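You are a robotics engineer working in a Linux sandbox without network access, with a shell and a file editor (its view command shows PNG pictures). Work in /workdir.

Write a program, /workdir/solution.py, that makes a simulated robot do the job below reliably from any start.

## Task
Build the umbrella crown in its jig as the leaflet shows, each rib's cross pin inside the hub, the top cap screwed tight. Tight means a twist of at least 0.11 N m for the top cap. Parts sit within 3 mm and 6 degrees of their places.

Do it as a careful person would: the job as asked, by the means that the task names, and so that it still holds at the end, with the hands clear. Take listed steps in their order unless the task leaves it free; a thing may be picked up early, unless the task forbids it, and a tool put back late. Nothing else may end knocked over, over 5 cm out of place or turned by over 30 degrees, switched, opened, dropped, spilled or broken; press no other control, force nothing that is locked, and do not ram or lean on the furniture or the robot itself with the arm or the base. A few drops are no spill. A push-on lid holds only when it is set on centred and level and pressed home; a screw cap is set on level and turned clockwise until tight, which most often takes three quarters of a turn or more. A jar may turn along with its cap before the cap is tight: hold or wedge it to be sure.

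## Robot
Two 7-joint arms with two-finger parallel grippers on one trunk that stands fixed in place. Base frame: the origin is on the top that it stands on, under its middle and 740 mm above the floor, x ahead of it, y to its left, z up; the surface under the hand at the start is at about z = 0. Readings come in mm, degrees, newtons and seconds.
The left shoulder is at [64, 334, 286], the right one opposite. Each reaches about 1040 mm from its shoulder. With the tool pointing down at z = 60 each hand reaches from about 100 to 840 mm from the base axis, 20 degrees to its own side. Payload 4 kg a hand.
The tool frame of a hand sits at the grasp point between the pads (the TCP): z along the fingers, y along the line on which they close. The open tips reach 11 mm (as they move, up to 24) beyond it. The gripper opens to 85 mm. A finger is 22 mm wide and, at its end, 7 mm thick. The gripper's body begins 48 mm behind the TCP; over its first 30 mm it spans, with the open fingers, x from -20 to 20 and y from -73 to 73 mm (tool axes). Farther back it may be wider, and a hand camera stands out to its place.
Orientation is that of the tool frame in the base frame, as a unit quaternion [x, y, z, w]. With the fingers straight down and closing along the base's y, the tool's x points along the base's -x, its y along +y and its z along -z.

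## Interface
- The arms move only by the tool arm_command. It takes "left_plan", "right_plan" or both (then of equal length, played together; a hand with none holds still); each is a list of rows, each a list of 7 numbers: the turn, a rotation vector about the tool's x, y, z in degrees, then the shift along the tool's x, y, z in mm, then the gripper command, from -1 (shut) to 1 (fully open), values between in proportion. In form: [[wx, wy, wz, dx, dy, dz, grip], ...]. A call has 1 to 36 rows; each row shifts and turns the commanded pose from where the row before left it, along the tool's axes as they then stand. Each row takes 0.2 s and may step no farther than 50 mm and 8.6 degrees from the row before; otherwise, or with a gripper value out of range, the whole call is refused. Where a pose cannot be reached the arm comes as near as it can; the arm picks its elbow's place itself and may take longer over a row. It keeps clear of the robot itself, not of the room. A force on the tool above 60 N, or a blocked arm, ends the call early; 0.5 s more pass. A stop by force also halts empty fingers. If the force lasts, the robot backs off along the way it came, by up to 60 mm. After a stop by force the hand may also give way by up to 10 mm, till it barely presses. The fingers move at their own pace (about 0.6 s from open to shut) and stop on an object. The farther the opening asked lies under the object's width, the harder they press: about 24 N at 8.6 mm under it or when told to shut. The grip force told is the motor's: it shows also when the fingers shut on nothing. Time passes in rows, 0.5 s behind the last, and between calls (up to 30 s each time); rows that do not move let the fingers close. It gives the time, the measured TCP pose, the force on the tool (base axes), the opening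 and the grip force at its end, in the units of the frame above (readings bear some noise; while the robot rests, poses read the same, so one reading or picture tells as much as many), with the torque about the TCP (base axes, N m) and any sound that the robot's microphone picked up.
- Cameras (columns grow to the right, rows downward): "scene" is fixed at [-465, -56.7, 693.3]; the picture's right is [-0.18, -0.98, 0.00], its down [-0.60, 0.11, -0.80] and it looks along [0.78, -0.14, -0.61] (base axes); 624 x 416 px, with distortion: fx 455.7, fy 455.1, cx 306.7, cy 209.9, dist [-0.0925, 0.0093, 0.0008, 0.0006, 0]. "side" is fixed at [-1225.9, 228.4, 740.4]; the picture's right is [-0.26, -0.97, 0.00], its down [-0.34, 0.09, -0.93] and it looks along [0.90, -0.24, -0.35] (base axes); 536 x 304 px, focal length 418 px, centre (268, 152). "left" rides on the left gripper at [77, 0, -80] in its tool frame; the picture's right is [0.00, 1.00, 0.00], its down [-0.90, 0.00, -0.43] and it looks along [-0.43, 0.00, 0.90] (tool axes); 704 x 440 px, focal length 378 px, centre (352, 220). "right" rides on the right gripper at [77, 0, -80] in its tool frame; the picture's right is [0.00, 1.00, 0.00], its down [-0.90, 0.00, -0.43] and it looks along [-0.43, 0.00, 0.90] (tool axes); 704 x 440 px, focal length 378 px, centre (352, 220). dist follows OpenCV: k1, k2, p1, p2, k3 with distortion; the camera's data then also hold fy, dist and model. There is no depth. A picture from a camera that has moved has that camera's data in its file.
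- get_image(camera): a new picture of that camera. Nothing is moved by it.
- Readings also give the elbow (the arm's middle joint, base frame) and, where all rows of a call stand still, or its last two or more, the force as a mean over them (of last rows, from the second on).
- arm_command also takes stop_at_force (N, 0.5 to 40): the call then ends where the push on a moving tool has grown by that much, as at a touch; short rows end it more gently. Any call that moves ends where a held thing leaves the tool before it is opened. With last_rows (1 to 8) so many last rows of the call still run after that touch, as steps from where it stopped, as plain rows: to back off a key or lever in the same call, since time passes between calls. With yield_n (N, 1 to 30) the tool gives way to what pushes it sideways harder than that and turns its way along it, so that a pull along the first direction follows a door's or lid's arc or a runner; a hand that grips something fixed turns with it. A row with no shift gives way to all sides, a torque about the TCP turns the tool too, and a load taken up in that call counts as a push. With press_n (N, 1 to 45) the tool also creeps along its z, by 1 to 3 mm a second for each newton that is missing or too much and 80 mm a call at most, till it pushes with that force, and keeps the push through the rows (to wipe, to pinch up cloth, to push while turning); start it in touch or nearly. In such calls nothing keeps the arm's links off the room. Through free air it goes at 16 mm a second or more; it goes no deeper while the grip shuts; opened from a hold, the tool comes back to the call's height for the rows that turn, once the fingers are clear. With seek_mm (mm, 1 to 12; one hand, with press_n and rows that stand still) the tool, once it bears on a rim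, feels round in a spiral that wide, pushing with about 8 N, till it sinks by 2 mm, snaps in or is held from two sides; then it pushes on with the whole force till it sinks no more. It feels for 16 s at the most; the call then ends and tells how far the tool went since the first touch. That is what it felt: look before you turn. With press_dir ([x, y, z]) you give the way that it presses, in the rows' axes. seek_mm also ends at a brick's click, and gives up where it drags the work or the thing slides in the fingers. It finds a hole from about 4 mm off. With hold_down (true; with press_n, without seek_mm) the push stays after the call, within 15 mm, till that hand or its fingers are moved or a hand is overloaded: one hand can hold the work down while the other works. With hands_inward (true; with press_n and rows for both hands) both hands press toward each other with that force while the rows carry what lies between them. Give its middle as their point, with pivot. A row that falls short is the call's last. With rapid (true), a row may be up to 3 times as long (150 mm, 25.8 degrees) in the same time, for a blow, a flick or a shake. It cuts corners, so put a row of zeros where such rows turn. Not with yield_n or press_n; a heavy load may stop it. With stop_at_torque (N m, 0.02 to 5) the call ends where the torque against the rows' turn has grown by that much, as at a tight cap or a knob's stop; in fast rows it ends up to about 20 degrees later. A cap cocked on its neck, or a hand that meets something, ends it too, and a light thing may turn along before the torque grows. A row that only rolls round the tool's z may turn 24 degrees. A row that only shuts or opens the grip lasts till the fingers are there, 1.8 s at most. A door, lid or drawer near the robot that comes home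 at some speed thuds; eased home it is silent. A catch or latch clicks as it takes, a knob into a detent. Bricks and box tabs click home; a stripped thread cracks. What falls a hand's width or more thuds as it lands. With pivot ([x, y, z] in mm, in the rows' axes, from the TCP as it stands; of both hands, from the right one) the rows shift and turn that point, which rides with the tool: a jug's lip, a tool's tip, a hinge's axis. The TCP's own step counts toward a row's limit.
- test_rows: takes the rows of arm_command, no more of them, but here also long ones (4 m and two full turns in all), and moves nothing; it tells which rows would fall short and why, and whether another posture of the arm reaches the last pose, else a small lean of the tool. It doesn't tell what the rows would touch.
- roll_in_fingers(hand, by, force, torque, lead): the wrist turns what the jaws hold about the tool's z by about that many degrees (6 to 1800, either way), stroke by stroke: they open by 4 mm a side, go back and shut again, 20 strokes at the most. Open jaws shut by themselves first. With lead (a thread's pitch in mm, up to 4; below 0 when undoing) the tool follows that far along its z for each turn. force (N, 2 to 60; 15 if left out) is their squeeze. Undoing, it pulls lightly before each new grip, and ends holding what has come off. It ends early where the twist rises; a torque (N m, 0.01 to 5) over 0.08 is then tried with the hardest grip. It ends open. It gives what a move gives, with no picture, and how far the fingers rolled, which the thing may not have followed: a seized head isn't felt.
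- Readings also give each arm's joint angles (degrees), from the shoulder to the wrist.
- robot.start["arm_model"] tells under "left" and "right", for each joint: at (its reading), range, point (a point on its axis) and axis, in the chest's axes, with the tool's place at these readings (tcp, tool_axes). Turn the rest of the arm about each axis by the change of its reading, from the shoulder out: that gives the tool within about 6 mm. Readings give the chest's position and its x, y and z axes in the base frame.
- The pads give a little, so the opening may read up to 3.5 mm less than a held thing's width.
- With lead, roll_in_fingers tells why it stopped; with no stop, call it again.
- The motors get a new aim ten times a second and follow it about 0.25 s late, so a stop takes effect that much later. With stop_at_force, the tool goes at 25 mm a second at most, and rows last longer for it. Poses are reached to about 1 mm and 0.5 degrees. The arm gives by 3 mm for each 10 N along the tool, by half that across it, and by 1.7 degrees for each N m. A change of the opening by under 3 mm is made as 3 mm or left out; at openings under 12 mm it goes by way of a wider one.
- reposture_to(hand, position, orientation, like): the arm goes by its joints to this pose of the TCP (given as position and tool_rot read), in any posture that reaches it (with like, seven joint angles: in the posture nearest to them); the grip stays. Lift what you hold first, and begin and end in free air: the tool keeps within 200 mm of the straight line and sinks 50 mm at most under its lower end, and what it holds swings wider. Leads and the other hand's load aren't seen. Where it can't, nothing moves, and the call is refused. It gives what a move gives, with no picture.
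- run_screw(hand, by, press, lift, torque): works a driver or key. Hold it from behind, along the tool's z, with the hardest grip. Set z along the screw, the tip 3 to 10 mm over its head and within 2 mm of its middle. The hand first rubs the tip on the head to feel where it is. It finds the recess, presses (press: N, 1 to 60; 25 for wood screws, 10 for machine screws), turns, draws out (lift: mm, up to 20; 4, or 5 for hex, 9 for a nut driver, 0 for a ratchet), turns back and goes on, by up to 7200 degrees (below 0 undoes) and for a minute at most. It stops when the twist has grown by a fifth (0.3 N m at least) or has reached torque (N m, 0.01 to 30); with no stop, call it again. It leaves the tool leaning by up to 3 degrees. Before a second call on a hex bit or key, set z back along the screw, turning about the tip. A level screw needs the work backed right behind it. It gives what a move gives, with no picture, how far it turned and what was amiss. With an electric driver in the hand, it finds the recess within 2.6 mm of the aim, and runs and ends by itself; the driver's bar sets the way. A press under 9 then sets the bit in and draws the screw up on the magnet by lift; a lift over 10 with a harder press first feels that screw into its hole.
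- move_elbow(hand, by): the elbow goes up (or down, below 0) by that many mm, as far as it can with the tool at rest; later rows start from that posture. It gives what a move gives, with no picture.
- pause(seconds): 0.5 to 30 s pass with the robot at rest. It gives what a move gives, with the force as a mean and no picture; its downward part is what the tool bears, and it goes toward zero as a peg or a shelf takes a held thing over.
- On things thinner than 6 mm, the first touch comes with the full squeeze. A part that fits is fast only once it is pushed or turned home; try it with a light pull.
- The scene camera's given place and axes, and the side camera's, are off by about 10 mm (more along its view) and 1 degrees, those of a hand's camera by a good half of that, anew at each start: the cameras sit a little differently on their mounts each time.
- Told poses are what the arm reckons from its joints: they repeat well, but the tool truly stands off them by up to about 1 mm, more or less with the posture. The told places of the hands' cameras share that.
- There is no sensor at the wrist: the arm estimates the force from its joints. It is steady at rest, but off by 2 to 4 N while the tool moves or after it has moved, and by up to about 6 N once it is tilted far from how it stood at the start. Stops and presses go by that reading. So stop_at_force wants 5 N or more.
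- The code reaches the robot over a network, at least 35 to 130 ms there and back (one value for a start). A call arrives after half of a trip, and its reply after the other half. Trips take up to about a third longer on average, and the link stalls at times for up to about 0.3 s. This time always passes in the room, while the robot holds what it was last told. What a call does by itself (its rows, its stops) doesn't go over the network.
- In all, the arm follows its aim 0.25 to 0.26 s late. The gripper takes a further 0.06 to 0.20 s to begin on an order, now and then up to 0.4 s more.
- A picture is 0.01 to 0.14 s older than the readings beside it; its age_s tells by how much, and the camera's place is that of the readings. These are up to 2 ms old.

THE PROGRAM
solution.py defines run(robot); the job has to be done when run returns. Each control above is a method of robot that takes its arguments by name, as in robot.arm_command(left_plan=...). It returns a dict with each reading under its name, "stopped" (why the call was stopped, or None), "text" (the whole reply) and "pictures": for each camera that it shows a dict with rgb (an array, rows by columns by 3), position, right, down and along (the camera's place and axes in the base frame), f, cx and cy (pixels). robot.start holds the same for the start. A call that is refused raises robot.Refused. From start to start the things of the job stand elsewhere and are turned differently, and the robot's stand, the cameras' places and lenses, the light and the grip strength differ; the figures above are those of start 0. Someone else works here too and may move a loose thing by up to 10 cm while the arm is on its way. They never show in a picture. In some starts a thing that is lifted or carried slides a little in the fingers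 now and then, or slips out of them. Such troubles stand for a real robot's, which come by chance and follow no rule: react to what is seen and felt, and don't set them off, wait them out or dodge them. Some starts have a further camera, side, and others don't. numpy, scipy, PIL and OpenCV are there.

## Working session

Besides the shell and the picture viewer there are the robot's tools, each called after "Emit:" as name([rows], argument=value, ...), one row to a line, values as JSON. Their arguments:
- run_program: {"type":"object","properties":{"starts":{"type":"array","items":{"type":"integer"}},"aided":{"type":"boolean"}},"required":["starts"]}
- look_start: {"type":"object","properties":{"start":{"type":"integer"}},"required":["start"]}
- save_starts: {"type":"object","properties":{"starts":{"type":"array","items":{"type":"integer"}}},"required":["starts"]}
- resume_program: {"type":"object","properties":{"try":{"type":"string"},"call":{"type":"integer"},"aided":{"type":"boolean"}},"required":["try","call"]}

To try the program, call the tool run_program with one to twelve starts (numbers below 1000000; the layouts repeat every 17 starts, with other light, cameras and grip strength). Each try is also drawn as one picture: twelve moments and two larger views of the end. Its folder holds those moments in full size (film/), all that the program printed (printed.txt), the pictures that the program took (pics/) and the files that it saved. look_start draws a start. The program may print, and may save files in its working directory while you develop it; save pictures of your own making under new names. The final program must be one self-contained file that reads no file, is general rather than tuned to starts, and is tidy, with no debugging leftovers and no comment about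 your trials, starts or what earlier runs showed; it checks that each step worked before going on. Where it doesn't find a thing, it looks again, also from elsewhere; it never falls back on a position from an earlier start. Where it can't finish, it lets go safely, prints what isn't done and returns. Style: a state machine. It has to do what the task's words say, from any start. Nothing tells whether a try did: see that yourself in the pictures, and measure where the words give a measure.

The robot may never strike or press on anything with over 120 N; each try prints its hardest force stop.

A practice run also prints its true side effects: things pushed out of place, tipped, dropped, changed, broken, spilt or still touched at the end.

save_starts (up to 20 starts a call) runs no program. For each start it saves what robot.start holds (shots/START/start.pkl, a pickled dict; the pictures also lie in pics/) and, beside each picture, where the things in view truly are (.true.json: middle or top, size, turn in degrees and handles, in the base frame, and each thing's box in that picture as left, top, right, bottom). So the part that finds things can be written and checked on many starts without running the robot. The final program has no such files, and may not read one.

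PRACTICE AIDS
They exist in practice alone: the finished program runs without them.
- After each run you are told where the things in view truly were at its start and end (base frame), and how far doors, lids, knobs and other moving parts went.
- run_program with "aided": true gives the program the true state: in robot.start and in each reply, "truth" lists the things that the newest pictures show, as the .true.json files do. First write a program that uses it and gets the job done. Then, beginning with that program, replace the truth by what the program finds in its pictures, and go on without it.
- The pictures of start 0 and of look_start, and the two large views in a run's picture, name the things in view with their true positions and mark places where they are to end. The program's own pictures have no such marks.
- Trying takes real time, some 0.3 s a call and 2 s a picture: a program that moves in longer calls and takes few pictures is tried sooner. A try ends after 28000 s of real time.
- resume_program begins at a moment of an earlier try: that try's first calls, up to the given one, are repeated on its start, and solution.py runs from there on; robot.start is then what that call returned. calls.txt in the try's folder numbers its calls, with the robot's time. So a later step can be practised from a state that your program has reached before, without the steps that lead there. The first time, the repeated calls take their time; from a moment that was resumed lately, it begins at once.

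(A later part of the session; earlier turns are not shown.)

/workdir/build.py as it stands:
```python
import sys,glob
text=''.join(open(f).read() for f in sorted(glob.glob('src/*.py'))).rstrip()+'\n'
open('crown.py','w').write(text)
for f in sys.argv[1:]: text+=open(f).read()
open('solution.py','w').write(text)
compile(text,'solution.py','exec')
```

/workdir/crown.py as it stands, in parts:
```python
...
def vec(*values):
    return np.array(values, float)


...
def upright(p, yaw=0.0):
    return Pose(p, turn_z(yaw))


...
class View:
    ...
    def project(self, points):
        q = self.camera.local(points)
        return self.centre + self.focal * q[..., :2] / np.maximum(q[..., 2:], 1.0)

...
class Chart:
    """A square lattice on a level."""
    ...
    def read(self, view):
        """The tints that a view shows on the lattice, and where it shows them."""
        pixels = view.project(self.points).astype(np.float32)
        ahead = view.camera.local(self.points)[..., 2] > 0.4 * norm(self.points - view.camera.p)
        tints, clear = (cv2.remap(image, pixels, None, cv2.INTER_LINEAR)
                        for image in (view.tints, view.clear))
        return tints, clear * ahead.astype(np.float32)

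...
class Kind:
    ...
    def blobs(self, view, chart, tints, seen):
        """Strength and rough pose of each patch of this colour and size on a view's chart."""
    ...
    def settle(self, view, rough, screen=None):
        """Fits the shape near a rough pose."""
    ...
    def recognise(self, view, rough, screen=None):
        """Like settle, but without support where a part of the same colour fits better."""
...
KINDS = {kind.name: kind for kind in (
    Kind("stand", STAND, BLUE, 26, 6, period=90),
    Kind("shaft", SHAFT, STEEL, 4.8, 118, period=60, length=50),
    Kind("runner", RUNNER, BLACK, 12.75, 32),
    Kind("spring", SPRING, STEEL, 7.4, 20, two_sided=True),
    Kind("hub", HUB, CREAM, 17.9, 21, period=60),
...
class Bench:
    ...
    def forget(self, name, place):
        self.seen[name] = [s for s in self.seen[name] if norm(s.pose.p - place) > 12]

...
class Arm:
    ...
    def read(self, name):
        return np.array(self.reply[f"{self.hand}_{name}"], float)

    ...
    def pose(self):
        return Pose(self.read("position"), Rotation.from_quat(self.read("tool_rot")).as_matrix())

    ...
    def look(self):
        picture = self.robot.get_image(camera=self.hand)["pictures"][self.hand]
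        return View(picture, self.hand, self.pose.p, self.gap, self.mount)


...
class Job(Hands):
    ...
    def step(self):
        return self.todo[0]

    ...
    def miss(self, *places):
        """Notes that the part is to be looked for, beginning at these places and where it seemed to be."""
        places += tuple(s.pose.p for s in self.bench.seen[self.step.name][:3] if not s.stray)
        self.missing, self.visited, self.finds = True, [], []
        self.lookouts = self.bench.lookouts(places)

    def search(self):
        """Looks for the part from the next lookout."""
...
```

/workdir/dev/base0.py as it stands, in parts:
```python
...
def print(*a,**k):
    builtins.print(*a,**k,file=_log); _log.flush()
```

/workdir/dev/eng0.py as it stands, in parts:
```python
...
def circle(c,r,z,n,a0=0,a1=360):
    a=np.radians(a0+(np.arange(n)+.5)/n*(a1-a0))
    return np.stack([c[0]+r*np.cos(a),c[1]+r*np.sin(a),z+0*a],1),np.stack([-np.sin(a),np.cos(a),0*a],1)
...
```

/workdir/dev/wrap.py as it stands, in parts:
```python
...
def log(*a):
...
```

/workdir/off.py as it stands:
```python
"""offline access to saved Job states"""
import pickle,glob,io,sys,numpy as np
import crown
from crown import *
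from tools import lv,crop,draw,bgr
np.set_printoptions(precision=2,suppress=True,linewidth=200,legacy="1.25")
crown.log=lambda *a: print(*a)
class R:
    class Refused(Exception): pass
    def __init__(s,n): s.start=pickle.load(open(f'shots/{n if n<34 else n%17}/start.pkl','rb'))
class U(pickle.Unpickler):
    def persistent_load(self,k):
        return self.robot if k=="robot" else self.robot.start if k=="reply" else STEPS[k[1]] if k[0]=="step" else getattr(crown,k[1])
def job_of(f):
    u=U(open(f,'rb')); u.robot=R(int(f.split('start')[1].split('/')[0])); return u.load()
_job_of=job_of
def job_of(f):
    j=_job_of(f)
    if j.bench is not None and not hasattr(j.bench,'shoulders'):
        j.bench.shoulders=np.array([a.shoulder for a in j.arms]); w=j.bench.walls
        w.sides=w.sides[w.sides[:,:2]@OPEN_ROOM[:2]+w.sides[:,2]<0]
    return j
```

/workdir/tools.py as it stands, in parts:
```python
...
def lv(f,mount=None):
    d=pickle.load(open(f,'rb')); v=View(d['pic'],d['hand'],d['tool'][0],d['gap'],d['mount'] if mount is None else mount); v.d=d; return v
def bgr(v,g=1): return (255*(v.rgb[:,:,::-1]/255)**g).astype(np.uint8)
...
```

Emit:
run_program(starts=[388,394])

```text
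start 388: the program ran to its end; ended at 845 s after 396 calls; force stops 0; side effects: none; picture: runs/045_start388/film.png
truly, at the start (base frame, mm): umbrella shaft middle [421.0, 341.0, 65.0], turned -109.0 degrees; black runner middle [451.0, 215.0, 16.0], turned 173.0 degrees; buffer spring middle [384.0, 409.0, 10.0], turned 21.0 degrees; slotted hub middle [209.0, 141.0, 10.0], turned 156.0 degrees; brass lock plate middle [141.0, 535.0, 5.0], turned -73.0 degrees; red washer middle [321.0, 293.0, 3.0], turned 53.0 degrees; umbrella rib middle [153.0, -9.0, 15.0], turned 34.0 degrees; umbrella rib middle [170.0, -34.0, 15.0], turned 32.0 degrees; umbrella rib middle [186.0, -59.0, 15.0], turned 33.0 degrees; umbrella rib middle [202.0, -85.0, 15.0], turned 34.0 degrees; umbrella rib middle [218.0, -110.0, 15.0], turned 33.0 degrees; umbrella rib middle [235.0, -135.0, 15.0], turned 32.0 degrees; top cap middle [276.0, 341.0, 9.0], turned -80.0 degrees; shaft stand middle [421.0, 341.0, 13.0], turned -109.0 degrees; rib rest middle [191.0, -74.0, 6.0], turned -57.0 degrees
truly, at the end (base frame, mm): umbrella shaft middle [330.0, 155.0, 71.0], turned -94.0 degrees; black runner middle [330.0, 155.0, 50.0], turned 176.0 degrees; buffer spring middle [330.0, 155.0, 76.0], turned 5.0 degrees; slotted hub middle [330.0, 155.0, 98.0], turned -151.0 degrees; brass lock plate middle [330.0, 155.0, 113.0], turned -100.0 degrees; red washer middle [330.0, 155.0, 121.0], turned 68.0 degrees; umbrella rib middle [385.0, 186.0, 106.0], turned 30.0 degrees; umbrella rib middle [385.0, 123.0, 106.0], turned -30.0 degrees; umbrella rib middle [330.0, 92.0, 106.0], turned -90.0 degrees; umbrella rib middle [331.0, 218.0, 106.0], turned 90.0 degrees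; umbrella rib middle [276.0, 187.0, 106.0], turned 150.0 degrees; umbrella rib middle [275.0, 124.0, 106.0], turned -150.0 degrees; top cap middle [330.0, 155.0, 132.0], turned -116.0 degrees; shaft stand middle [421.0, 341.0, 13.0], turned -109.0 degrees; crown leaflet middle [626.0, 255.0, 133.0], turned -88.0 degrees; rib rest middle [191.0, -74.0, 6.0], turned -57.0 degrees
The crown is built.

start 394: the program ran to its end; ended at 1003 s after 437 calls; force stops 0; side effects: none; picture: runs/045_start394/film.png
truly, at the start (base frame, mm): umbrella shaft middle [173.0, 291.0, 65.0], turned -71.0 degrees; black runner middle [177.0, 487.0, 16.0], turned -39.0 degrees; buffer spring middle [369.0, 201.0, 10.0], turned 93.0 degrees; slotted hub middle [140.0, 45.0, 10.0], turned 180.0 degrees; brass lock plate middle [266.0, 314.0, 5.0], turned 125.0 degrees; red washer middle [374.0, 414.0, 3.0], turned 37.0 degrees; umbrella rib middle [382.0, -49.0, 15.0], turned -37.0 degrees; umbrella rib middle [364.0, -73.0, 15.0], turned -39.0 degrees; umbrella rib middle [346.0, -97.0, 15.0], turned -38.0 degrees; umbrella rib middle [327.0, -120.0, 15.0], turned -36.0 degrees; umbrella rib middle [309.0, -144.0, 15.0], turned -38.0 degrees; umbrella rib middle [291.0, -168.0, 15.0], turned -39.0 degrees; top cap middle [368.0, 32.0, 9.0], turned 37.0 degrees; crown leaflet middle [523.0, 239.0, 133.0], turned -91.0 degrees; rib rest middle [334.0, -106.0, 6.0], turned -128.0 degrees; shaft stand middle [173.0, 291.0, 13.0], turned -71.0 degrees
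truly, at the end (base frame, mm): umbrella shaft middle [230.0, 155.0, 71.0], turned -93.0 degrees; black runner middle [230.0, 155.0, 50.0], turned -90.0 degrees; slotted hub middle [230.0, 155.0, 98.0], turned 150.0 degrees; brass lock plate middle [230.0, 155.0, 113.0], turned 127.0 degrees; umbrella rib middle [230.0, 218.0, 106.0], turned 90.0 degrees; umbrella rib middle [175.0, 124.0, 106.0], turned -150.0 degrees; umbrella rib middle [230.0, 92.0, 106.0], turned -90.0 degrees; umbrella rib middle [176.0, 187.0, 106.0], turned 150.0 degrees; umbrella rib middle [285.0, 123.0, 106.0], turned -30.0 degrees; umbrella rib middle [285.0, 186.0, 106.0], turned 30.0 degrees; top cap middle [230.0, 155.0, 132.0], turned -1.0 degrees; shaft stand middle [173.0, 291.0, 13.0], turned -71.0 degrees; crown leaflet middle [523.0, 239.0, 133.0], turned -91.0 degrees; rib rest middle [334.0, -106.0, 6.0], turned -128.0 degrees
The crown is built.
```

```bash
cd /workdir; ls -d runs/044*; for s in 388:cap 394:spring; do f=$(ls -d runs/*_start${s%:*} | tail -1)/log.txt; grep SEEN $f | cut -c1-620; grep -v '^   ' $f | awk "/STEP ${s#*:}/{f=1} f" | cut -c1-170 | head -22; done
```

```text
SEEN (array([530.06, 254.48,   0.  ]), 0.0) {'stand': [([422.0, 341.0], 0.87)], 'shaft': [([422.0, 341.0], 0.87)], 'runner': [([452.0, 214.0], 0.99), ([-174.0, 383.0], 0.02)], 'spring': [([385.0, 409.0], 0.81), ([420.0, 303.0], 0.1)], 'hub': [([208.0, 140.0], 0.5), ([149.0, 535.0], 0.02)], 'rib': [([141.0, -18.0], 0.44), ([202.0, -87.0], 0.25), ([186.0, -63.0], 0.23), ([219.0, -105.0], 0.2), ([170.0, -38.0], 0.19), ([235.0, -130.0], 0.11)], 'plate': [([140.0, 535.0], 0.35)], 'washer': [([321.0, 293.0], 2.35)], 'cap': [([275.0, 340.0], 0.72), ([456.0, 224.0], 0.17)]}
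STEP cap 0
PLAN True ('right', array([275.35, 340.68,  27.89]), 165, 0, 43.2, 16, array([ 72.,  68.,   0.,  22.,  -0.,  90., -87.]))
CAL right [ 4.25 -0.05 -9.45 -0.02 -0.13  0.28] [330.49 154.98   0.  ] 29.95488041240604 0.8942866707716187
REFIND [([276.3, 341.4, 0.0], 0.0, 0.36)]
PLAN True ('right', array([276.33, 341.39,  27.89]), 165, 0, 43.2, 5, array([ 72.,  68.,   0.,  21.,  -0.,  90., -87.]))
NEAR [-0.43  0.02  0.  ] 0 0.68
GRIP 28.0 [ 0.21 -0.01 -0.29]
HELD [-0.31  0.   27.6 ] [-0.52  0.1  -0.  ] 0.43
PLACE [331.22 154.89 154.7 ] 165 [ 71.  61.   0.  32.   0.  87. -86.] 1
INHAND 1
SEAT cap [-0.01 -0.38  3.9 ] stopped in row 3 (right hand): the force on the tool changed by as much as was asked; the commanded pose now lies on the row's line, as far a
ROLL 100.0 False 100.0 [330.6 155.  154.5] 42.0
ROLL 200.0 False 300.0 [330.6 154.9 144.5] 41.2
ROLL 200.0 False 500.0 [330. 155. 145.] 41.6
ROLL 200.0 False 700.0 [330.4 155.5 144.7] 41.6
ROLL 200.0 False 900.0 [330.3 155.7 145. ] 41.6
ROLL 200.0 False 1100.0 [330.  154.8 144.3] 41.6
ROLL 200.0 False 1300.0 [330.6 155.2 144.2] 41.2
ROLL 172.0 True 1472.0 [330.7 155.  143.8] 42.4
ROLL 9.0 True 1481.0 [330.7 155.  145.2] 42.0
STRAIGHT 27.6 [-0.17  0.15 -0.09] [-1.4  0.1  1. ]
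END 41.6
SEEN (array([434.68, 250.35,   0.  ]), 0.0) {'stand': [([173.0, 292.0], 0.51)], 'shaft': [([173.0, 292.0], 0.51)], 'runner': [([176.0, 491.0], 0.06), ([169.0, 526.0], 0.03)], 'spring': [([370.0, 201.0], 1.74), ([168.0, 377.0], 0.11)], 'hub': [([139.0, 45.0], 0.34)], 'rib': [([289.0, -162.0], 0.45), ([353.0, -94.0], 0.44), ([366.0, -80.0], 0.43), ([385.0, -56.0], 0.41), ([326.0, -114.0], 0.39), ([316.0, -142.0], 0.38)], 'plate': [([267.0, 316.0], 0.3), ([264.0, 333.0], 0.25)], 'washer': [([376.0, 417.0], 1.43), ([374.0, 435.0], 0.37)], 'cap': [([368.0, 32.0], 1.57), ([-215.0, 122.0], 0.09)]}
STEP spring 0
PLAN True ('left', array([368.5 , 200.8 ,  31.27]), 30, 0, 30.4, 4, array([ 22.,  13.,   0., 117.,  -0.,  50., 127.]))
REFIND [([369.3, 201.5, 0.0], 0.0, 0.17)]
PLAN True ('left', array([369.33, 201.48,  31.27]), 30, 0, 30.4, 1, array([ 22.,  13.,   0., 117.,  -0.,  50., 128.]))
NEAR [-0.33 -0.54  0.  ] 0 0.5
GRIP 14.4 [-0.1   0.25 -0.87]
HELD [-0.07 -0.   30.4 ] [ 0.26 -0.66  0.  ] 0.49
PLACE [229.43 156.02  96.4 ] 45 [ 20.  16.   0. 116.  -0.  48. 115.] 1
INHAND 0
SEAT spring [-0.16 -0.19 -0.3 ] stopped in row 15 (left hand): the force on the tool changed by as much as was asked; the commanded pose now lies on the row's line, as fa
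CHECK spring [-0.52 -0.15  0.  ] 0.0 0.54 112
STEP hub 0
PLAN True ('left', array([138.59,  45.39,  32.13]), -136, 0, 51.4, 5, array([  74.,    8.,    0.,  123.,   -0.,   48., -119.]))
REFIND [([139.8, 45.9, 0.0], -0.1, 0.21)]
PLAN True ('left', array([139.79,  45.93,  32.13]), -135, 0, 51.4, 0, array([  74.,    8.,    0.,  123.,   -0.,   48., -119.]))
NEAR [-0.1  -0.46  0.  ] -0.4 0.67
GRIP 35.2 [0.31 0.23 0.27]
HELD [-0.35  0.   32.4 ] [-0.73 -0.02  0.  ] 0.41
PLACE [230.76 155.62 119.7 ] -165 [ 77.  11.   0. 123.  -0.  46. -92.] 1
INHAND 0
SEAT hub [ 0.37 -0.34 -0.  ] stopped in row 11 (left hand): the force on the tool changed by as much as was asked; the commanded pose now lies on the row's line, as far a
CHECK hub [ 0.14 -0.1   0.  ] -0.2 0.56 453ls: cannot access 'runs/044*': No such file or directory
```

```bash
cd /workdir && printf 'def run(robot):\n    robot.pause(seconds=0.5)\n' > solution.py; head -c 600 runs/045_start394/calls.txt; ls runs/045_start394 | grep -v pkl
```

```text
1 0.8 s arm_command
2 2.1 s arm_command
3 3.2 s reposture_to
4 4.2 s arm_command
5 4.4 s get_image
6 9.8 s reposture_to
7 10.8 s arm_command
8 10.9 s get_image
9 16.3 s reposture_to
10 17.3 s arm_command
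11 17.4 s get_image
12 22.8 s reposture_to
13 23.8 s arm_command
14 24.0 s get_image
15 27.4 s reposture_to
16 28.4 s arm_command
17 43.2 s reposture_to
18 44.3 s arm_command
19 44.4 s get_image
20 49.8 s reposture_to
21 50.8 s arm_command
22 51.0 s get_image
23 56.4 s reposture_to
24 57.4 s arm_command
25 57.5 s get_image
26 62.9 s reposture_to
27 63.9 s arm_command
28 64.1 s get_image
29 77.calls.txt
film
film.png
log.txt
pics
printed.txt
solution.py
```

Emit:
resume_program(try="runs/043_start394", call=150)

```text
start 394: the program ran to its end; ended at 409 s after 1 calls; force stops 0; side effects: none; picture: runs/046_start394/film.png
truly, at the start (base frame, mm): umbrella shaft middle [173.0, 291.0, 65.0], turned -71.0 degrees; black runner middle [177.0, 487.0, 16.0], turned -39.0 degrees; buffer spring middle [369.0, 201.0, 10.0], turned 93.0 degrees; slotted hub middle [140.0, 45.0, 10.0], turned 180.0 degrees; brass lock plate middle [266.0, 314.0, 5.0], turned 125.0 degrees; red washer middle [374.0, 414.0, 3.0], turned 37.0 degrees; umbrella rib middle [382.0, -49.0, 15.0], turned -37.0 degrees; umbrella rib middle [364.0, -73.0, 15.0], turned -39.0 degrees; umbrella rib middle [346.0, -97.0, 15.0], turned -38.0 degrees; umbrella rib middle [327.0, -120.0, 15.0], turned -36.0 degrees; umbrella rib middle [309.0, -144.0, 15.0], turned -38.0 degrees; umbrella rib middle [291.0, -168.0, 15.0], turned -39.0 degrees; top cap middle [368.0, 32.0, 9.0], turned 37.0 degrees; crown leaflet middle [523.0, 239.0, 133.0], turned -91.0 degrees; rib rest middle [334.0, -106.0, 6.0], turned -128.0 degrees; shaft stand middle [173.0, 291.0, 13.0], turned -71.0 degrees
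truly, at the end (base frame, mm): umbrella shaft middle [230.0, 155.0, 71.0], turned -90.0 degrees; black runner middle [230.0, 155.0, 50.0], turned -97.0 degrees; buffer spring middle [369.0, 201.0, 10.0], turned 93.0 degrees; slotted hub middle [140.0, 45.0, 10.0], turned 180.0 degrees; brass lock plate middle [266.0, 314.0, 5.0], turned 125.0 degrees; red washer middle [374.0, 414.0, 3.0], turned 37.0 degrees; umbrella rib middle [382.0, -49.0, 15.0], turned -37.0 degrees; umbrella rib middle [364.0, -73.0, 15.0], turned -39.0 degrees; umbrella rib middle [346.0, -97.0, 15.0], turned -38.0 degrees; umbrella rib middle [327.0, -120.0, 15.0], turned -36.0 degrees; umbrella rib middle [309.0, -144.0, 15.0], turned -38.0 degrees; umbrella rib middle [291.0, -168.0, 15.0], turned -39.0 degrees; top cap middle [368.0, 32.0, 9.0], turned 37.0 degrees; shaft stand middle [173.0, 291.0, 13.0], turned -71.0 degrees; crown leaflet middle [523.0, 239.0, 133.0], turned -91.0 degrees; rib rest middle [334.0, -106.0, 6.0], turned -128.0 degrees
```

```bash
cd /workdir && ls runs/046_start394 runs/046_start394/pics | head -20; awk '{printf "%s:%s:%s ", $1,$2,substr($4,1,3)}' runs/046_start394/calls.txt | cut -c1-2600; echo; grep -E "^   >" runs/045_start394/log.txt | head -22 | tr '\n' ' '
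```

```text
runs/046_start394:
calls.txt
film
film.png
printed.txt
solution.py
1:0.8:arm 2:2.0:arm 3:3.2:rep 4:4.2:arm 5:4.4:get 6:9.7:rep 7:10.7:arm 8:10.9:get 9:16.2:rep 10:17.3:arm 11:17.4:get 12:22.8:rep 13:23.8:arm 14:24.0:get 15:27.4:rep 16:28.4:arm 17:43.2:rep 18:44.3:arm 19:44.4:get 20:49.8:rep 21:50.8:arm 22:51.0:get 23:56.4:rep 24:57.4:arm 25:57.5:get 26:62.9:rep 27:63.9:arm 28:64.0:get 29:76.7:rep 30:77.7:arm 31:80.0:arm 32:80.1:get 33:90.0:rep 34:91.0:arm 35:91.2:get 36:92.6:arm 37:92.7:get 38:94.4:arm 39:94.5:get 40:129.4:rep 41:131.1:arm 42:131.2:get 43:134.1:arm 44:134.4:get 45:135.4:arm 46:138.7:arm 47:140.1:arm 48:140.3:get 49:141.5:arm 50:142.4:arm 51:144.0:rep 52:145.1:arm 53:146.9:arm 54:149.2:arm 55:151.3:arm 56:152.6:arm 57:154.3:arm 58:154.4:get 59:160.4:rep 60:161.6:arm 61:161.8:get 62:164.6:arm 63:164.7:get 64:165.6:arm 65:167.0:arm 66:168.4:arm 67:168.6:get 68:170.2:arm 69:172.7:arm 70:176.1:rep 71:177.4:arm 72:179.0:arm 73:180.8:arm 74:182.0:arm 75:183.8:arm 76:185.5:arm 77:186.8:rep 78:187.8:arm 79:188.0:get 80:192.0:arm 81:192.1:get 82:193.0:arm 83:194.4:arm 84:195.7:arm 85:195.8:get 86:198.1:arm 87:199.2:rep 88:200.2:arm 89:200.3:get 90:202.4:arm 91:203.2:arm 92:207.6:arm 93:208.9:arm 94:210.9:arm 95:211.1:get 96:223.4:rep 97:224.6:arm 98:224.8:get 99:227.2:arm 100:228.7:arm 101:244.1:rep 102:245.1:arm 103:245.2:get 104:250.6:rep 105:251.6:arm 106:251.7:get 107:257.5:rep 108:258.5:arm 109:258.7:get 110:264.1:rep 111:265.1:arm 112:265.3:get 113:276.6:arm 114:291.3:rep 115:293.0:arm 116:293.1:get 117:294.2:arm 118:299.5:rep 119:300.8:arm 120:300.9:get 121:301.9:arm 122:307.2:rep 123:308.4:arm 124:308.6:get 125:314.0:rep 126:315.0:arm 127:315.2:get 128:338.7:rep 129:339.7:arm 130:339.9:get 131:345.3:rep 132:346.3:arm 133:346.4:get 134:352.1:rep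 135:353.1:arm 136:353.2:get 137:358.6:rep 138:359.6:arm 139:359.8:get 140:386.1:rep 141:387.1:arm 142:387.2:get 143:392.7:rep 144:393.7:arm 145:393.9:get 146:399.8:rep 147:400.8:arm 148:401.0:get 149:406.4:rep 150:407.4:arm 151:408.5:pau 

   > survey call 0    > choose call 39    > approach call 39    > descend call 42    > grasp call 44    > route call 49    > carry call 49    > seat call 52    > release call 55    > advance call 58    > choose call 58    > approach call 58    > descend call 61    > grasp call 63    > route call 68    > set_down call 68    > choose call 75    > approach call 75    > descend call 79    > grasp call 81    > route call 85    > carry call 85 ls: cannot access 'runs/046_start394/pics': No such file or directory
```

View /workdir/runs/046_start394/film.png

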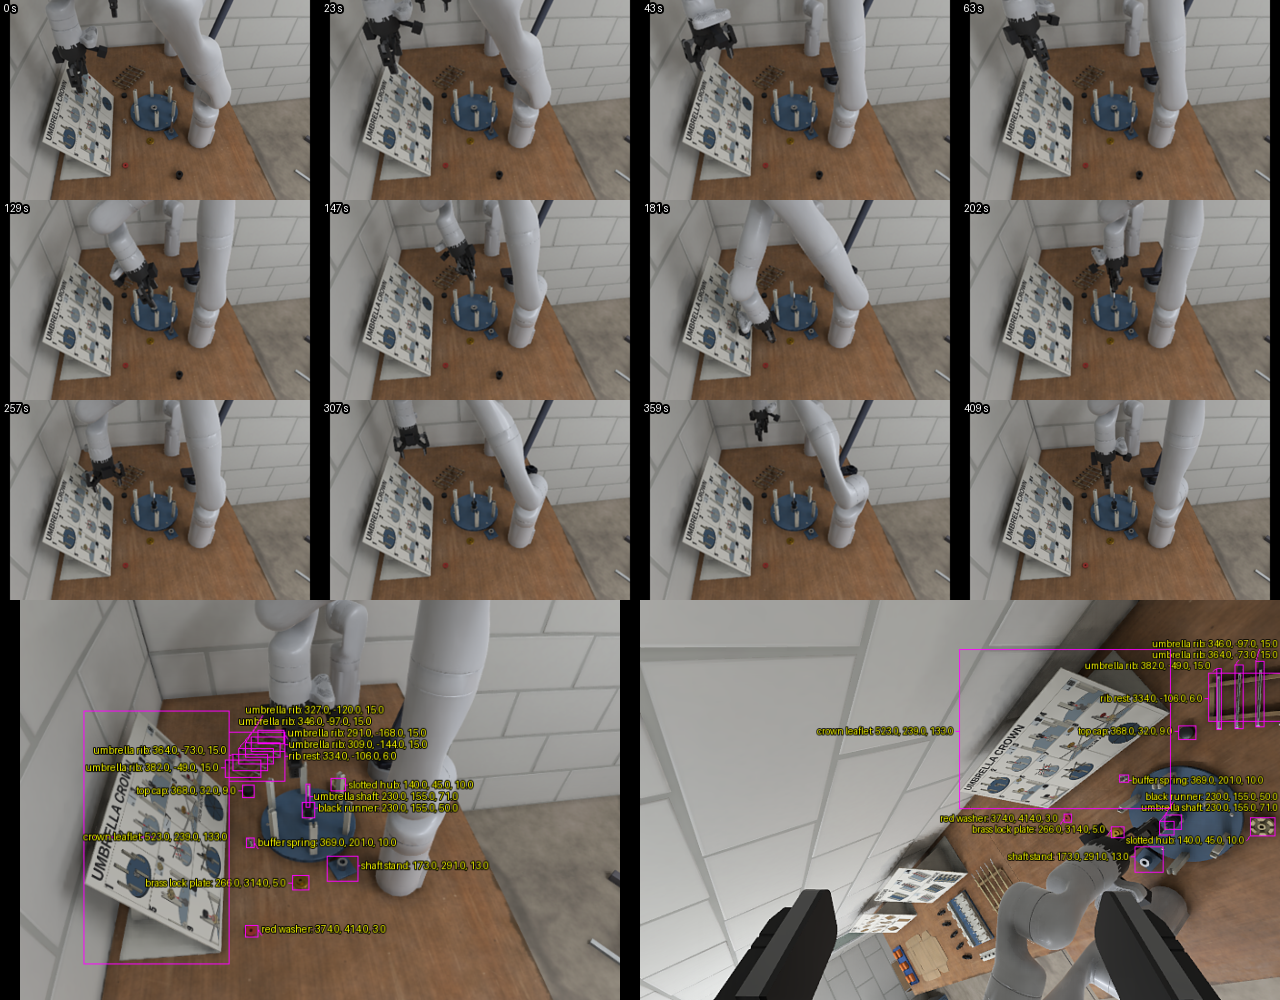

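```bash
cd /workdir && cat mkres.py; grep -E "^   >|STEP" runs/045_start394/log.txt | sed -n 27,36p | tr '\n' ' '; cat > dev/exp7.py <<'EOF'

def experiment(job, robot):
    arm = job.arm
    for a in job.arms: a.aim = a.pose
    p = robot.start["pictures"][arm.hand]
    pickle.dump(dict(pic=p, hand=arm.hand, gap=arm.gap, mount=arm.mount, tool=(arm.pose.p, arm.pose.R), truth=None), open("first.pkl", "wb"))
    arm.look()
    job.bench.forget(job.step.name, job.sighting.pose.p)
    job.miss(job.sighting.pose.p)
    log("NEXT", job.search().__name__)
EOF
python3 mkres.py $(grep -E "^   >|STEP" runs/045_start394/log.txt | awk '/STEP spring/{f=1} f&&/descend/{printf "runs/045_start394/s%04d_descend.pkl",$4; exit}') dev/exp7.py
```

```text
"""mkres.py RUN STATEFILE [experiment.py]: builds solution.py that resumes from a saved state"""
import sys,os,base64,zlib,subprocess
f=sys.argv[1]; call,state=os.path.basename(f)[1:-4].split('_',1)
open('v/blob.py','w').write(f'\n_CALL={int(call)}\n_STATE="{state}"\n_BLOB="{base64.b64encode(zlib.compress(open(f,"rb").read())).decode()}"\n')
subprocess.run(['python3','build.py','dev/wrap.py','v/blob.py']+sys.argv[2:]); print(os.path.dirname(f),int(call))
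   > release call 92    > advance call 95    > choose call 95 STEP spring 0    > approach call 95    > descend call 98    > grasp call 100    > route call 104    > carry call 104    > seat call 108 runs/045_start394 98
```

Emit:
resume_program(try="runs/043_start394", call=98)

```text
start 394: the program ran to its end; ended at 263 s after 14 calls; force stops 0; side effects: none; picture: runs/047_start394/film.png
truly, at the start (base frame, mm): umbrella shaft middle [173.0, 291.0, 65.0], turned -71.0 degrees; black runner middle [177.0, 487.0, 16.0], turned -39.0 degrees; buffer spring middle [369.0, 201.0, 10.0], turned 93.0 degrees; slotted hub middle [140.0, 45.0, 10.0], turned 180.0 degrees; brass lock plate middle [266.0, 314.0, 5.0], turned 125.0 degrees; red washer middle [374.0, 414.0, 3.0], turned 37.0 degrees; umbrella rib middle [382.0, -49.0, 15.0], turned -37.0 degrees; umbrella rib middle [364.0, -73.0, 15.0], turned -39.0 degrees; umbrella rib middle [346.0, -97.0, 15.0], turned -38.0 degrees; umbrella rib middle [327.0, -120.0, 15.0], turned -36.0 degrees; umbrella rib middle [309.0, -144.0, 15.0], turned -38.0 degrees; umbrella rib middle [291.0, -168.0, 15.0], turned -39.0 degrees; top cap middle [368.0, 32.0, 9.0], turned 37.0 degrees; crown leaflet middle [523.0, 239.0, 133.0], turned -91.0 degrees; rib rest middle [334.0, -106.0, 6.0], turned -128.0 degrees; shaft stand middle [173.0, 291.0, 13.0], turned -71.0 degrees
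truly, at the end (base frame, mm): umbrella shaft middle [230.0, 155.0, 71.0], turned -90.0 degrees; black runner middle [230.0, 155.0, 50.0], turned -97.0 degrees; buffer spring middle [369.0, 201.0, 10.0], turned 93.0 degrees; slotted hub middle [140.0, 45.0, 10.0], turned 180.0 degrees; brass lock plate middle [266.0, 314.0, 5.0], turned 125.0 degrees; red washer middle [374.0, 414.0, 3.0], turned 37.0 degrees; umbrella rib middle [382.0, -49.0, 15.0], turned -37.0 degrees; umbrella rib middle [364.0, -73.0, 15.0], turned -39.0 degrees; umbrella rib middle [346.0, -97.0, 15.0], turned -38.0 degrees; umbrella rib middle [327.0, -120.0, 15.0], turned -36.0 degrees; umbrella rib middle [309.0, -144.0, 15.0], turned -38.0 degrees; umbrella rib middle [291.0, -168.0, 15.0], turned -39.0 degrees; top cap middle [368.0, 32.0, 9.0], turned 37.0 degrees; crown leaflet middle [523.0, 239.0, 133.0], turned -91.0 degrees; shaft stand middle [173.0, 291.0, 13.0], turned -71.0 degrees; rib rest middle [334.0, -106.0, 6.0], turned -128.0 degrees
```

```bash
cd /workdir && grep -v '^   \.' runs/047_start394/log.txt | cut -c1-300; grep -n "def \|^def" tools.py | cut -c1-140; grep -n "SPRING" src/c_shapes.py
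```

```text
   [v000] left [422.8 152.7 133.9]
   [v001] left [380.9 173.5 209.8]
   [v002] left [341.5 189.9 209.9]
   [v003] left [357.9 229.2 210. ]
   [v004] left [396.8 212.7 210.2]
SEARCH [369.33 201.48   0.  ] [([368.5, 201.2, -0.3], 0, 0.46, 0.78), ([320.4, 151.7, 7.0], 90, 0.32, 0.22)] 4
NEXT choose
5:def lv(f,mount=None):
7:def bgr(v,g=1): return (255*(v.rgb[:,:,::-1]/255)**g).astype(np.uint8)
8:def lastrun(s): return sorted(glob.glob(f'runs/*_start{s}'))[-1]
9:def lo(f,mount,gap=85):
13:def crop(v,X,half=70,s=3,g=0.7,marks=()):
19:def draw(v,shape,pose,half=60,s=3,g=0.7,screen=None,at=None):
22:def pfit(views,make,q0,starts,free,names,reaches=(4,3,2,1.5,1.5),spread=(3,3,0,0,0,0),own=False):
31:        def res(x):
44:def rect(v,pose,hx,hy,s=16,g=0.8,tick=2):
55:def survey_sets():
64:def runviews(run):
73:def recal(run,hand='left'):
82:def rv(run,f):
84:def truth_of(run,name):
87:def part_views(name,runs,states=('approach','grasp')):
97:def drops(run):
195:SPRING = Shape(Drum(7, 0.3, 19.7), marks=bore(5.1, 0.3, 19.7))
```

```bash
cd /workdir && sed -n 5,21p tools.py | cut -c1-200; grep -n "LEAFLET" src/c_shapes.py; cat > t16.py <<'EOF'
from off import *
import cv2
j=job_of('runs/045_start394/s0095_choose.pkl')
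print({n:[(s.pose.p[:2].round().tolist(),round(s.score,2)) for s in v[:3]] for n,v in j.bench.seen.items()})
v=lv('runs/047_start394/first.pkl')
im=bgr(v,0.8).copy()
for P in ([369,201,10],[422.8,152.7,10]):
    cv2.circle(im,tuple(int(x) for x in v.project(vec(*P))),22,(0,255,0),1)
w=lv('runs/047_start394/v001.pkl'); im2=bgr(w,0.8).copy()
for P in ([369,201,10],[422.8,152.7,10]):
    cv2.circle(im2,tuple(int(x) for x in w.project(vec(*P))),16,(0,255,0),1)
cv2.imwrite('v/a.png',np.hstack([im,im2]))
EOF
python3 t16.py
```

```text
def lv(f,mount=None):
    d=pickle.load(open(f,'rb')); v=View(d['pic'],d['hand'],d['tool'][0],d['gap'],d['mount'] if mount is None else mount); v.d=d; return v
def bgr(v,g=1): return (255*(v.rgb[:,:,::-1]/255)**g).astype(np.uint8)
def lastrun(s): return sorted(glob.glob(f'runs/*_start{s}'))[-1]
def lo(f,mount,gap=85):
    """old-format pickle"""
    p=list(pickle.load(open(f,'rb'))['pictures'].values())[0]
    return View(p,'left',gap,mount)
def crop(v,X,half=70,s=3,g=0.7,marks=()):
    u=v.project(np.array(X,float)); M=np.array([[s,0,-s*(u[0]-half)],[0,s,-s*(u[1]-half)]],float)
    im=cv2.warpAffine(bgr(v,g),M,(int(2*half*s),int(2*half*s)),flags=cv2.INTER_CUBIC)
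    for P,col in marks:
        for q in (v.project(P) if P.shape[-1]==3 else P): cv2.circle(im,tuple((16*(M@[*q,1])).astype(int)),12,col,-1,cv2.LINE_AA,4)
    return im
def draw(v,shape,pose,half=60,s=3,g=0.7,screen=None,at=None):
    P=pose.apply(visible_edges(v,shape,pose,screen)[0])
    return crop(v,P.mean(0) if at is None else at,half,s,g,[(P,(0,255,0))])
208:LEAFLET = Shape(Block((rectangle(0, 200, 215), 0), (rectangle(130, 145, 215), 270), pitch=50))
209:LEAFLET_FOOT = Shape(bar(-15, 200, 232, 0, 40, pitch=50))
{'stand': [([172.0, 291.0], 0.17)], 'shaft': [], 'runner': [], 'spring': [([369.0, 201.0], 0.36), ([420.0, -71.0], 0.07), ([275.0, -107.0], 0.05)], 'hub': [([139.0, 45.0], 0.34)], 'rib': [([289.0, -162.0], 0.45), ([353.0, -94.0], 0.44), ([366.0, -80.0], 0.43)], 'plate': [([265.0, 315.0], 0.5), ([264.0, 333.0], 0.05)], 'washer': [([374.0, 415.0], 1.05), ([374.0, 435.0], 0.37)], 'cap': [([368.0, 32.0], 1.57), ([-215.0, 122.0], 0.09)]}
```

View /workdir/v/a.png

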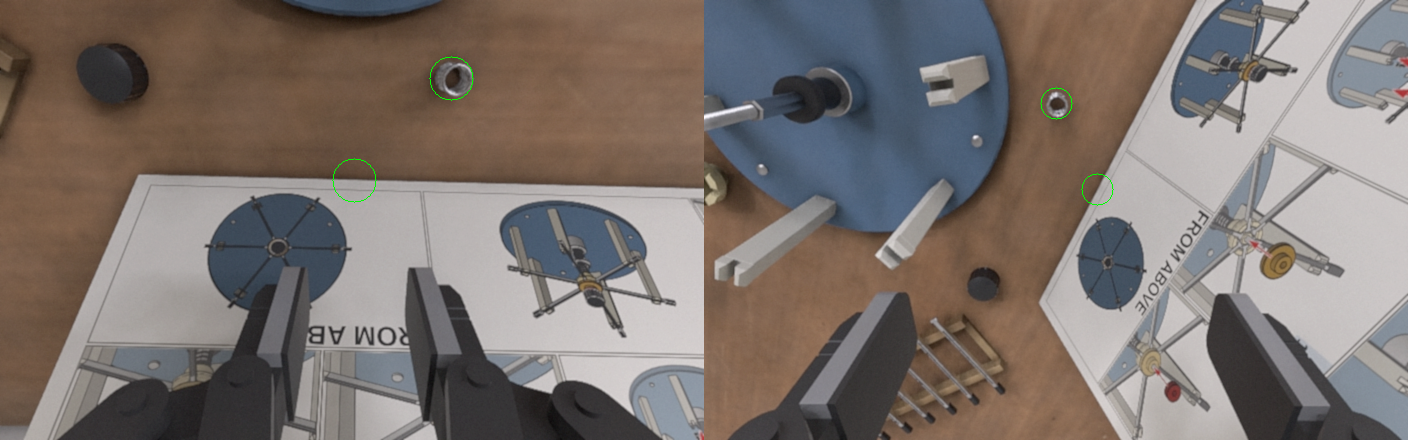

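```bash
cd /workdir && cat > t16.py <<'EOF'
from off import *
import cv2
j=job_of('runs/045_start394/s0095_choose.pkl'); b=j.bench
v=lv('runs/047_start394/first.pkl')
print(v.tool.p,v.tool.tilt,v.tool.yaw,v.gap,v.tool.p-v.tool.R[:,2]*(v.tool.p[2]-31)/v.tool.R[2,2])
K=KINDS['spring']
for name,w in [('first',v)]+[(i,lv(f'runs/047_start394/v00{i}.pkl')) for i in range(1,5)]:
    chart=Chart(vec(369,201,0),130,2.0,10); t,s=chart.read(w)
    bl=[(round(float(st),2),p.p[:2].round().tolist(),round(K.recognise(w,p,b.screen).support,2)) for st,p in K.blobs(w,chart,t,s)]
    print(name,sorted(bl)[::-1][:5],'settle',round(K.settle(w,upright([369,201,0])).support,2))
EOF
python3 t16.py
```

```text
[422.8 152.7 133.9] 0.28640289674453356 -179.76061577417556 30.8 [422.8  153.21  31.  ]
first [(0.9, [435.0, 81.0], 0.1), (0.83, [493.0, 325.0], 0.0), (0.77, [441.0, 317.0], 0.12), (0.75, [371.0, 207.0], 0.55), (0.73, [463.0, 283.0], 0.0)] settle 0.5
1 [(0.92, [429.0, 83.0], 0.23), (0.87, [301.0, 85.0], 1.0), (0.86, [433.0, 289.0], 0.13), (0.8, [307.0, 193.0], 0.0), (0.78, [459.0, 95.0], 0.0)] settle 0.66
2 [(0.94, [427.0, 81.0], 0.22), (0.89, [483.0, 75.0], 0.0), (0.85, [279.0, 77.0], 0.0), (0.81, [431.0, 203.0], 0.22), (0.81, [303.0, 201.0], 0.0)] settle 0.62
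3 [(0.82, [301.0, 203.0], 0.02), (0.76, [435.0, 325.0], 0.16), (0.76, [307.0, 111.0], 0.0), (0.72, [429.0, 165.0], 0.16), (0.71, [433.0, 297.0], 0.2)] settle 0.92
4 [(0.92, [309.0, 207.0], 0.0), (0.9, [433.0, 81.0], 0.21), (0.9, [433.0, 79.0], 0.18), (0.77, [299.0, 221.0], 0.0), (0.75, [493.0, 131.0], 0.0)] settle 0.71
```

```bash
cd /workdir && printf 'def run(robot):\n    robot.pause(seconds=0.5)\n' > solution.py
```

```text
(no output)
```

Emit:
resume_program(try="runs/043_start388", call=430)

```text
start 388: the program ran to its end; ended at 921 s after 1 calls; force stops 0; side effects: none; picture: runs/048_start388/film.png
truly, at the start (base frame, mm): umbrella shaft middle [421.0, 341.0, 65.0], turned -109.0 degrees; black runner middle [451.0, 215.0, 16.0], turned 173.0 degrees; buffer spring middle [384.0, 409.0, 10.0], turned 21.0 degrees; slotted hub middle [209.0, 141.0, 10.0], turned 156.0 degrees; brass lock plate middle [141.0, 535.0, 5.0], turned -73.0 degrees; red washer middle [321.0, 293.0, 3.0], turned 53.0 degrees; umbrella rib middle [153.0, -9.0, 15.0], turned 34.0 degrees; umbrella rib middle [170.0, -34.0, 15.0], turned 32.0 degrees; umbrella rib middle [186.0, -59.0, 15.0], turned 33.0 degrees; umbrella rib middle [202.0, -85.0, 15.0], turned 34.0 degrees; umbrella rib middle [218.0, -110.0, 15.0], turned 33.0 degrees; umbrella rib middle [235.0, -135.0, 15.0], turned 32.0 degrees; top cap middle [276.0, 341.0, 9.0], turned -80.0 degrees; shaft stand middle [421.0, 341.0, 13.0], turned -109.0 degrees; rib rest middle [191.0, -74.0, 6.0], turned -57.0 degrees
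truly, at the end (base frame, mm): umbrella shaft middle [330.0, 155.0, 71.0], turned -90.0 degrees; black runner middle [330.0, 155.0, 50.0], turned 173.0 degrees; buffer spring middle [330.0, 155.0, 76.0], turned 6.0 degrees; slotted hub middle [330.0, 155.0, 98.0], turned 150.0 degrees; brass lock plate middle [330.0, 155.0, 113.0], turned -152.0 degrees; red washer middle [330.0, 155.0, 120.0], turned 69.0 degrees; umbrella rib middle [385.0, 187.0, 106.0], turned 30.0 degrees; umbrella rib middle [330.0, 218.0, 106.0], turned 90.0 degrees; umbrella rib middle [276.0, 187.0, 106.0], turned 150.0 degrees; umbrella rib middle [275.0, 123.0, 106.0], turned -150.0 degrees; umbrella rib middle [330.0, 91.0, 106.0], turned -90.0 degrees; umbrella rib middle [386.0, 123.0, 106.0], turned -30.0 degrees; top cap middle [276.0, 341.0, 9.0], turned -80.0 degrees; rib rest middle [191.0, -74.0, 6.0], turned -57.0 degrees
truly, parts that move: white tip turns from 0 (shut) to 90 (open) degrees: -5 at the start, -5 to -5 on the way, -5 at the end
```

```bash
cd /workdir; awk '$1>300{printf "%s:%d:%s ", $1,$2,substr($4,1,1)}' runs/048_start388/calls.txt; echo; grep -E "^   >|STEP" runs/045_start388/log.txt | awk '/STEP washer/{f=1} f' | tr '\n' ' ' | tr -s ' '
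```

```text
301:589:r 302:590:a 303:590:g 304:599:r 305:600:a 306:600:g 307:603:a 308:603:g 309:604:a 310:605:a 311:606:a 312:606:g 313:608:a 314:610:r 315:611:a 316:611:g 317:613:a 318:613:a 319:615:a 320:617:a 321:618:a 322:619:g 323:625:r 324:626:a 325:626:g 326:631:a 327:631:g 328:632:a 329:633:a 330:635:a 331:635:g 332:637:a 333:640:r 334:641:a 335:643:a 336:644:a 337:646:a 338:648:a 339:649:a 340:651:r 341:653:a 342:653:g 343:656:a 344:656:g 345:656:a 346:658:a 347:659:a 348:659:g 349:661:a 350:663:r 351:664:a 352:664:g 353:666:a 354:667:a 355:668:a 356:669:a 357:671:a 358:672:a 359:674:a 360:674:g 361:679:r 362:680:a 363:680:g 364:682:a 365:696:r 366:698:a 367:698:g 368:703:r 369:704:a 370:704:g 371:710:r 372:711:a 373:711:g 374:716:r 375:717:a 376:718:g 377:739:r 378:740:a 379:740:g 380:745:r 381:746:a 382:746:g 383:752:r 384:753:a 385:753:g 386:759:r 387:760:a 388:760:g 389:776:r 390:777:a 391:777:g 392:782:r 393:783:a 394:784:g 395:789:r 396:790:a 397:790:g 398:796:r 399:797:a 400:797:g 401:830:r 402:831:a 403:831:g 404:836:r 405:837:a 406:837:g 407:843:r 408:844:a 409:844:g 410:850:r 411:851:a 412:851:g 413:867:r 414:868:a 415:868:g 416:873:r 417:874:a 418:874:g 419:880:r 420:881:a 421:881:g 422:887:r 423:888:a 424:888:g 425:912:r 426:913:a 427:913:g 428:918:r 429:919:a 430:919:g 431:920:p 
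STEP washer 0 > approach call 286 > descend call 289 > grasp call 291 > route call 296 > set_down call 296 > choose call 302 STEP washer 0 > approach call 302 > descend call 306 > grasp call 308 > route call 312 > carry call 312 > seat call 316 > release call 322 > advance call 325 > choose call 325 STEP cap 0 > approach call 325 > descend call 341 > grasp call 343 > route call 347 > carry call 347 > seat call 351 > tighten call 354 > straighten call 390 > advance call 394 > choose call 394 > finish call 394 
```

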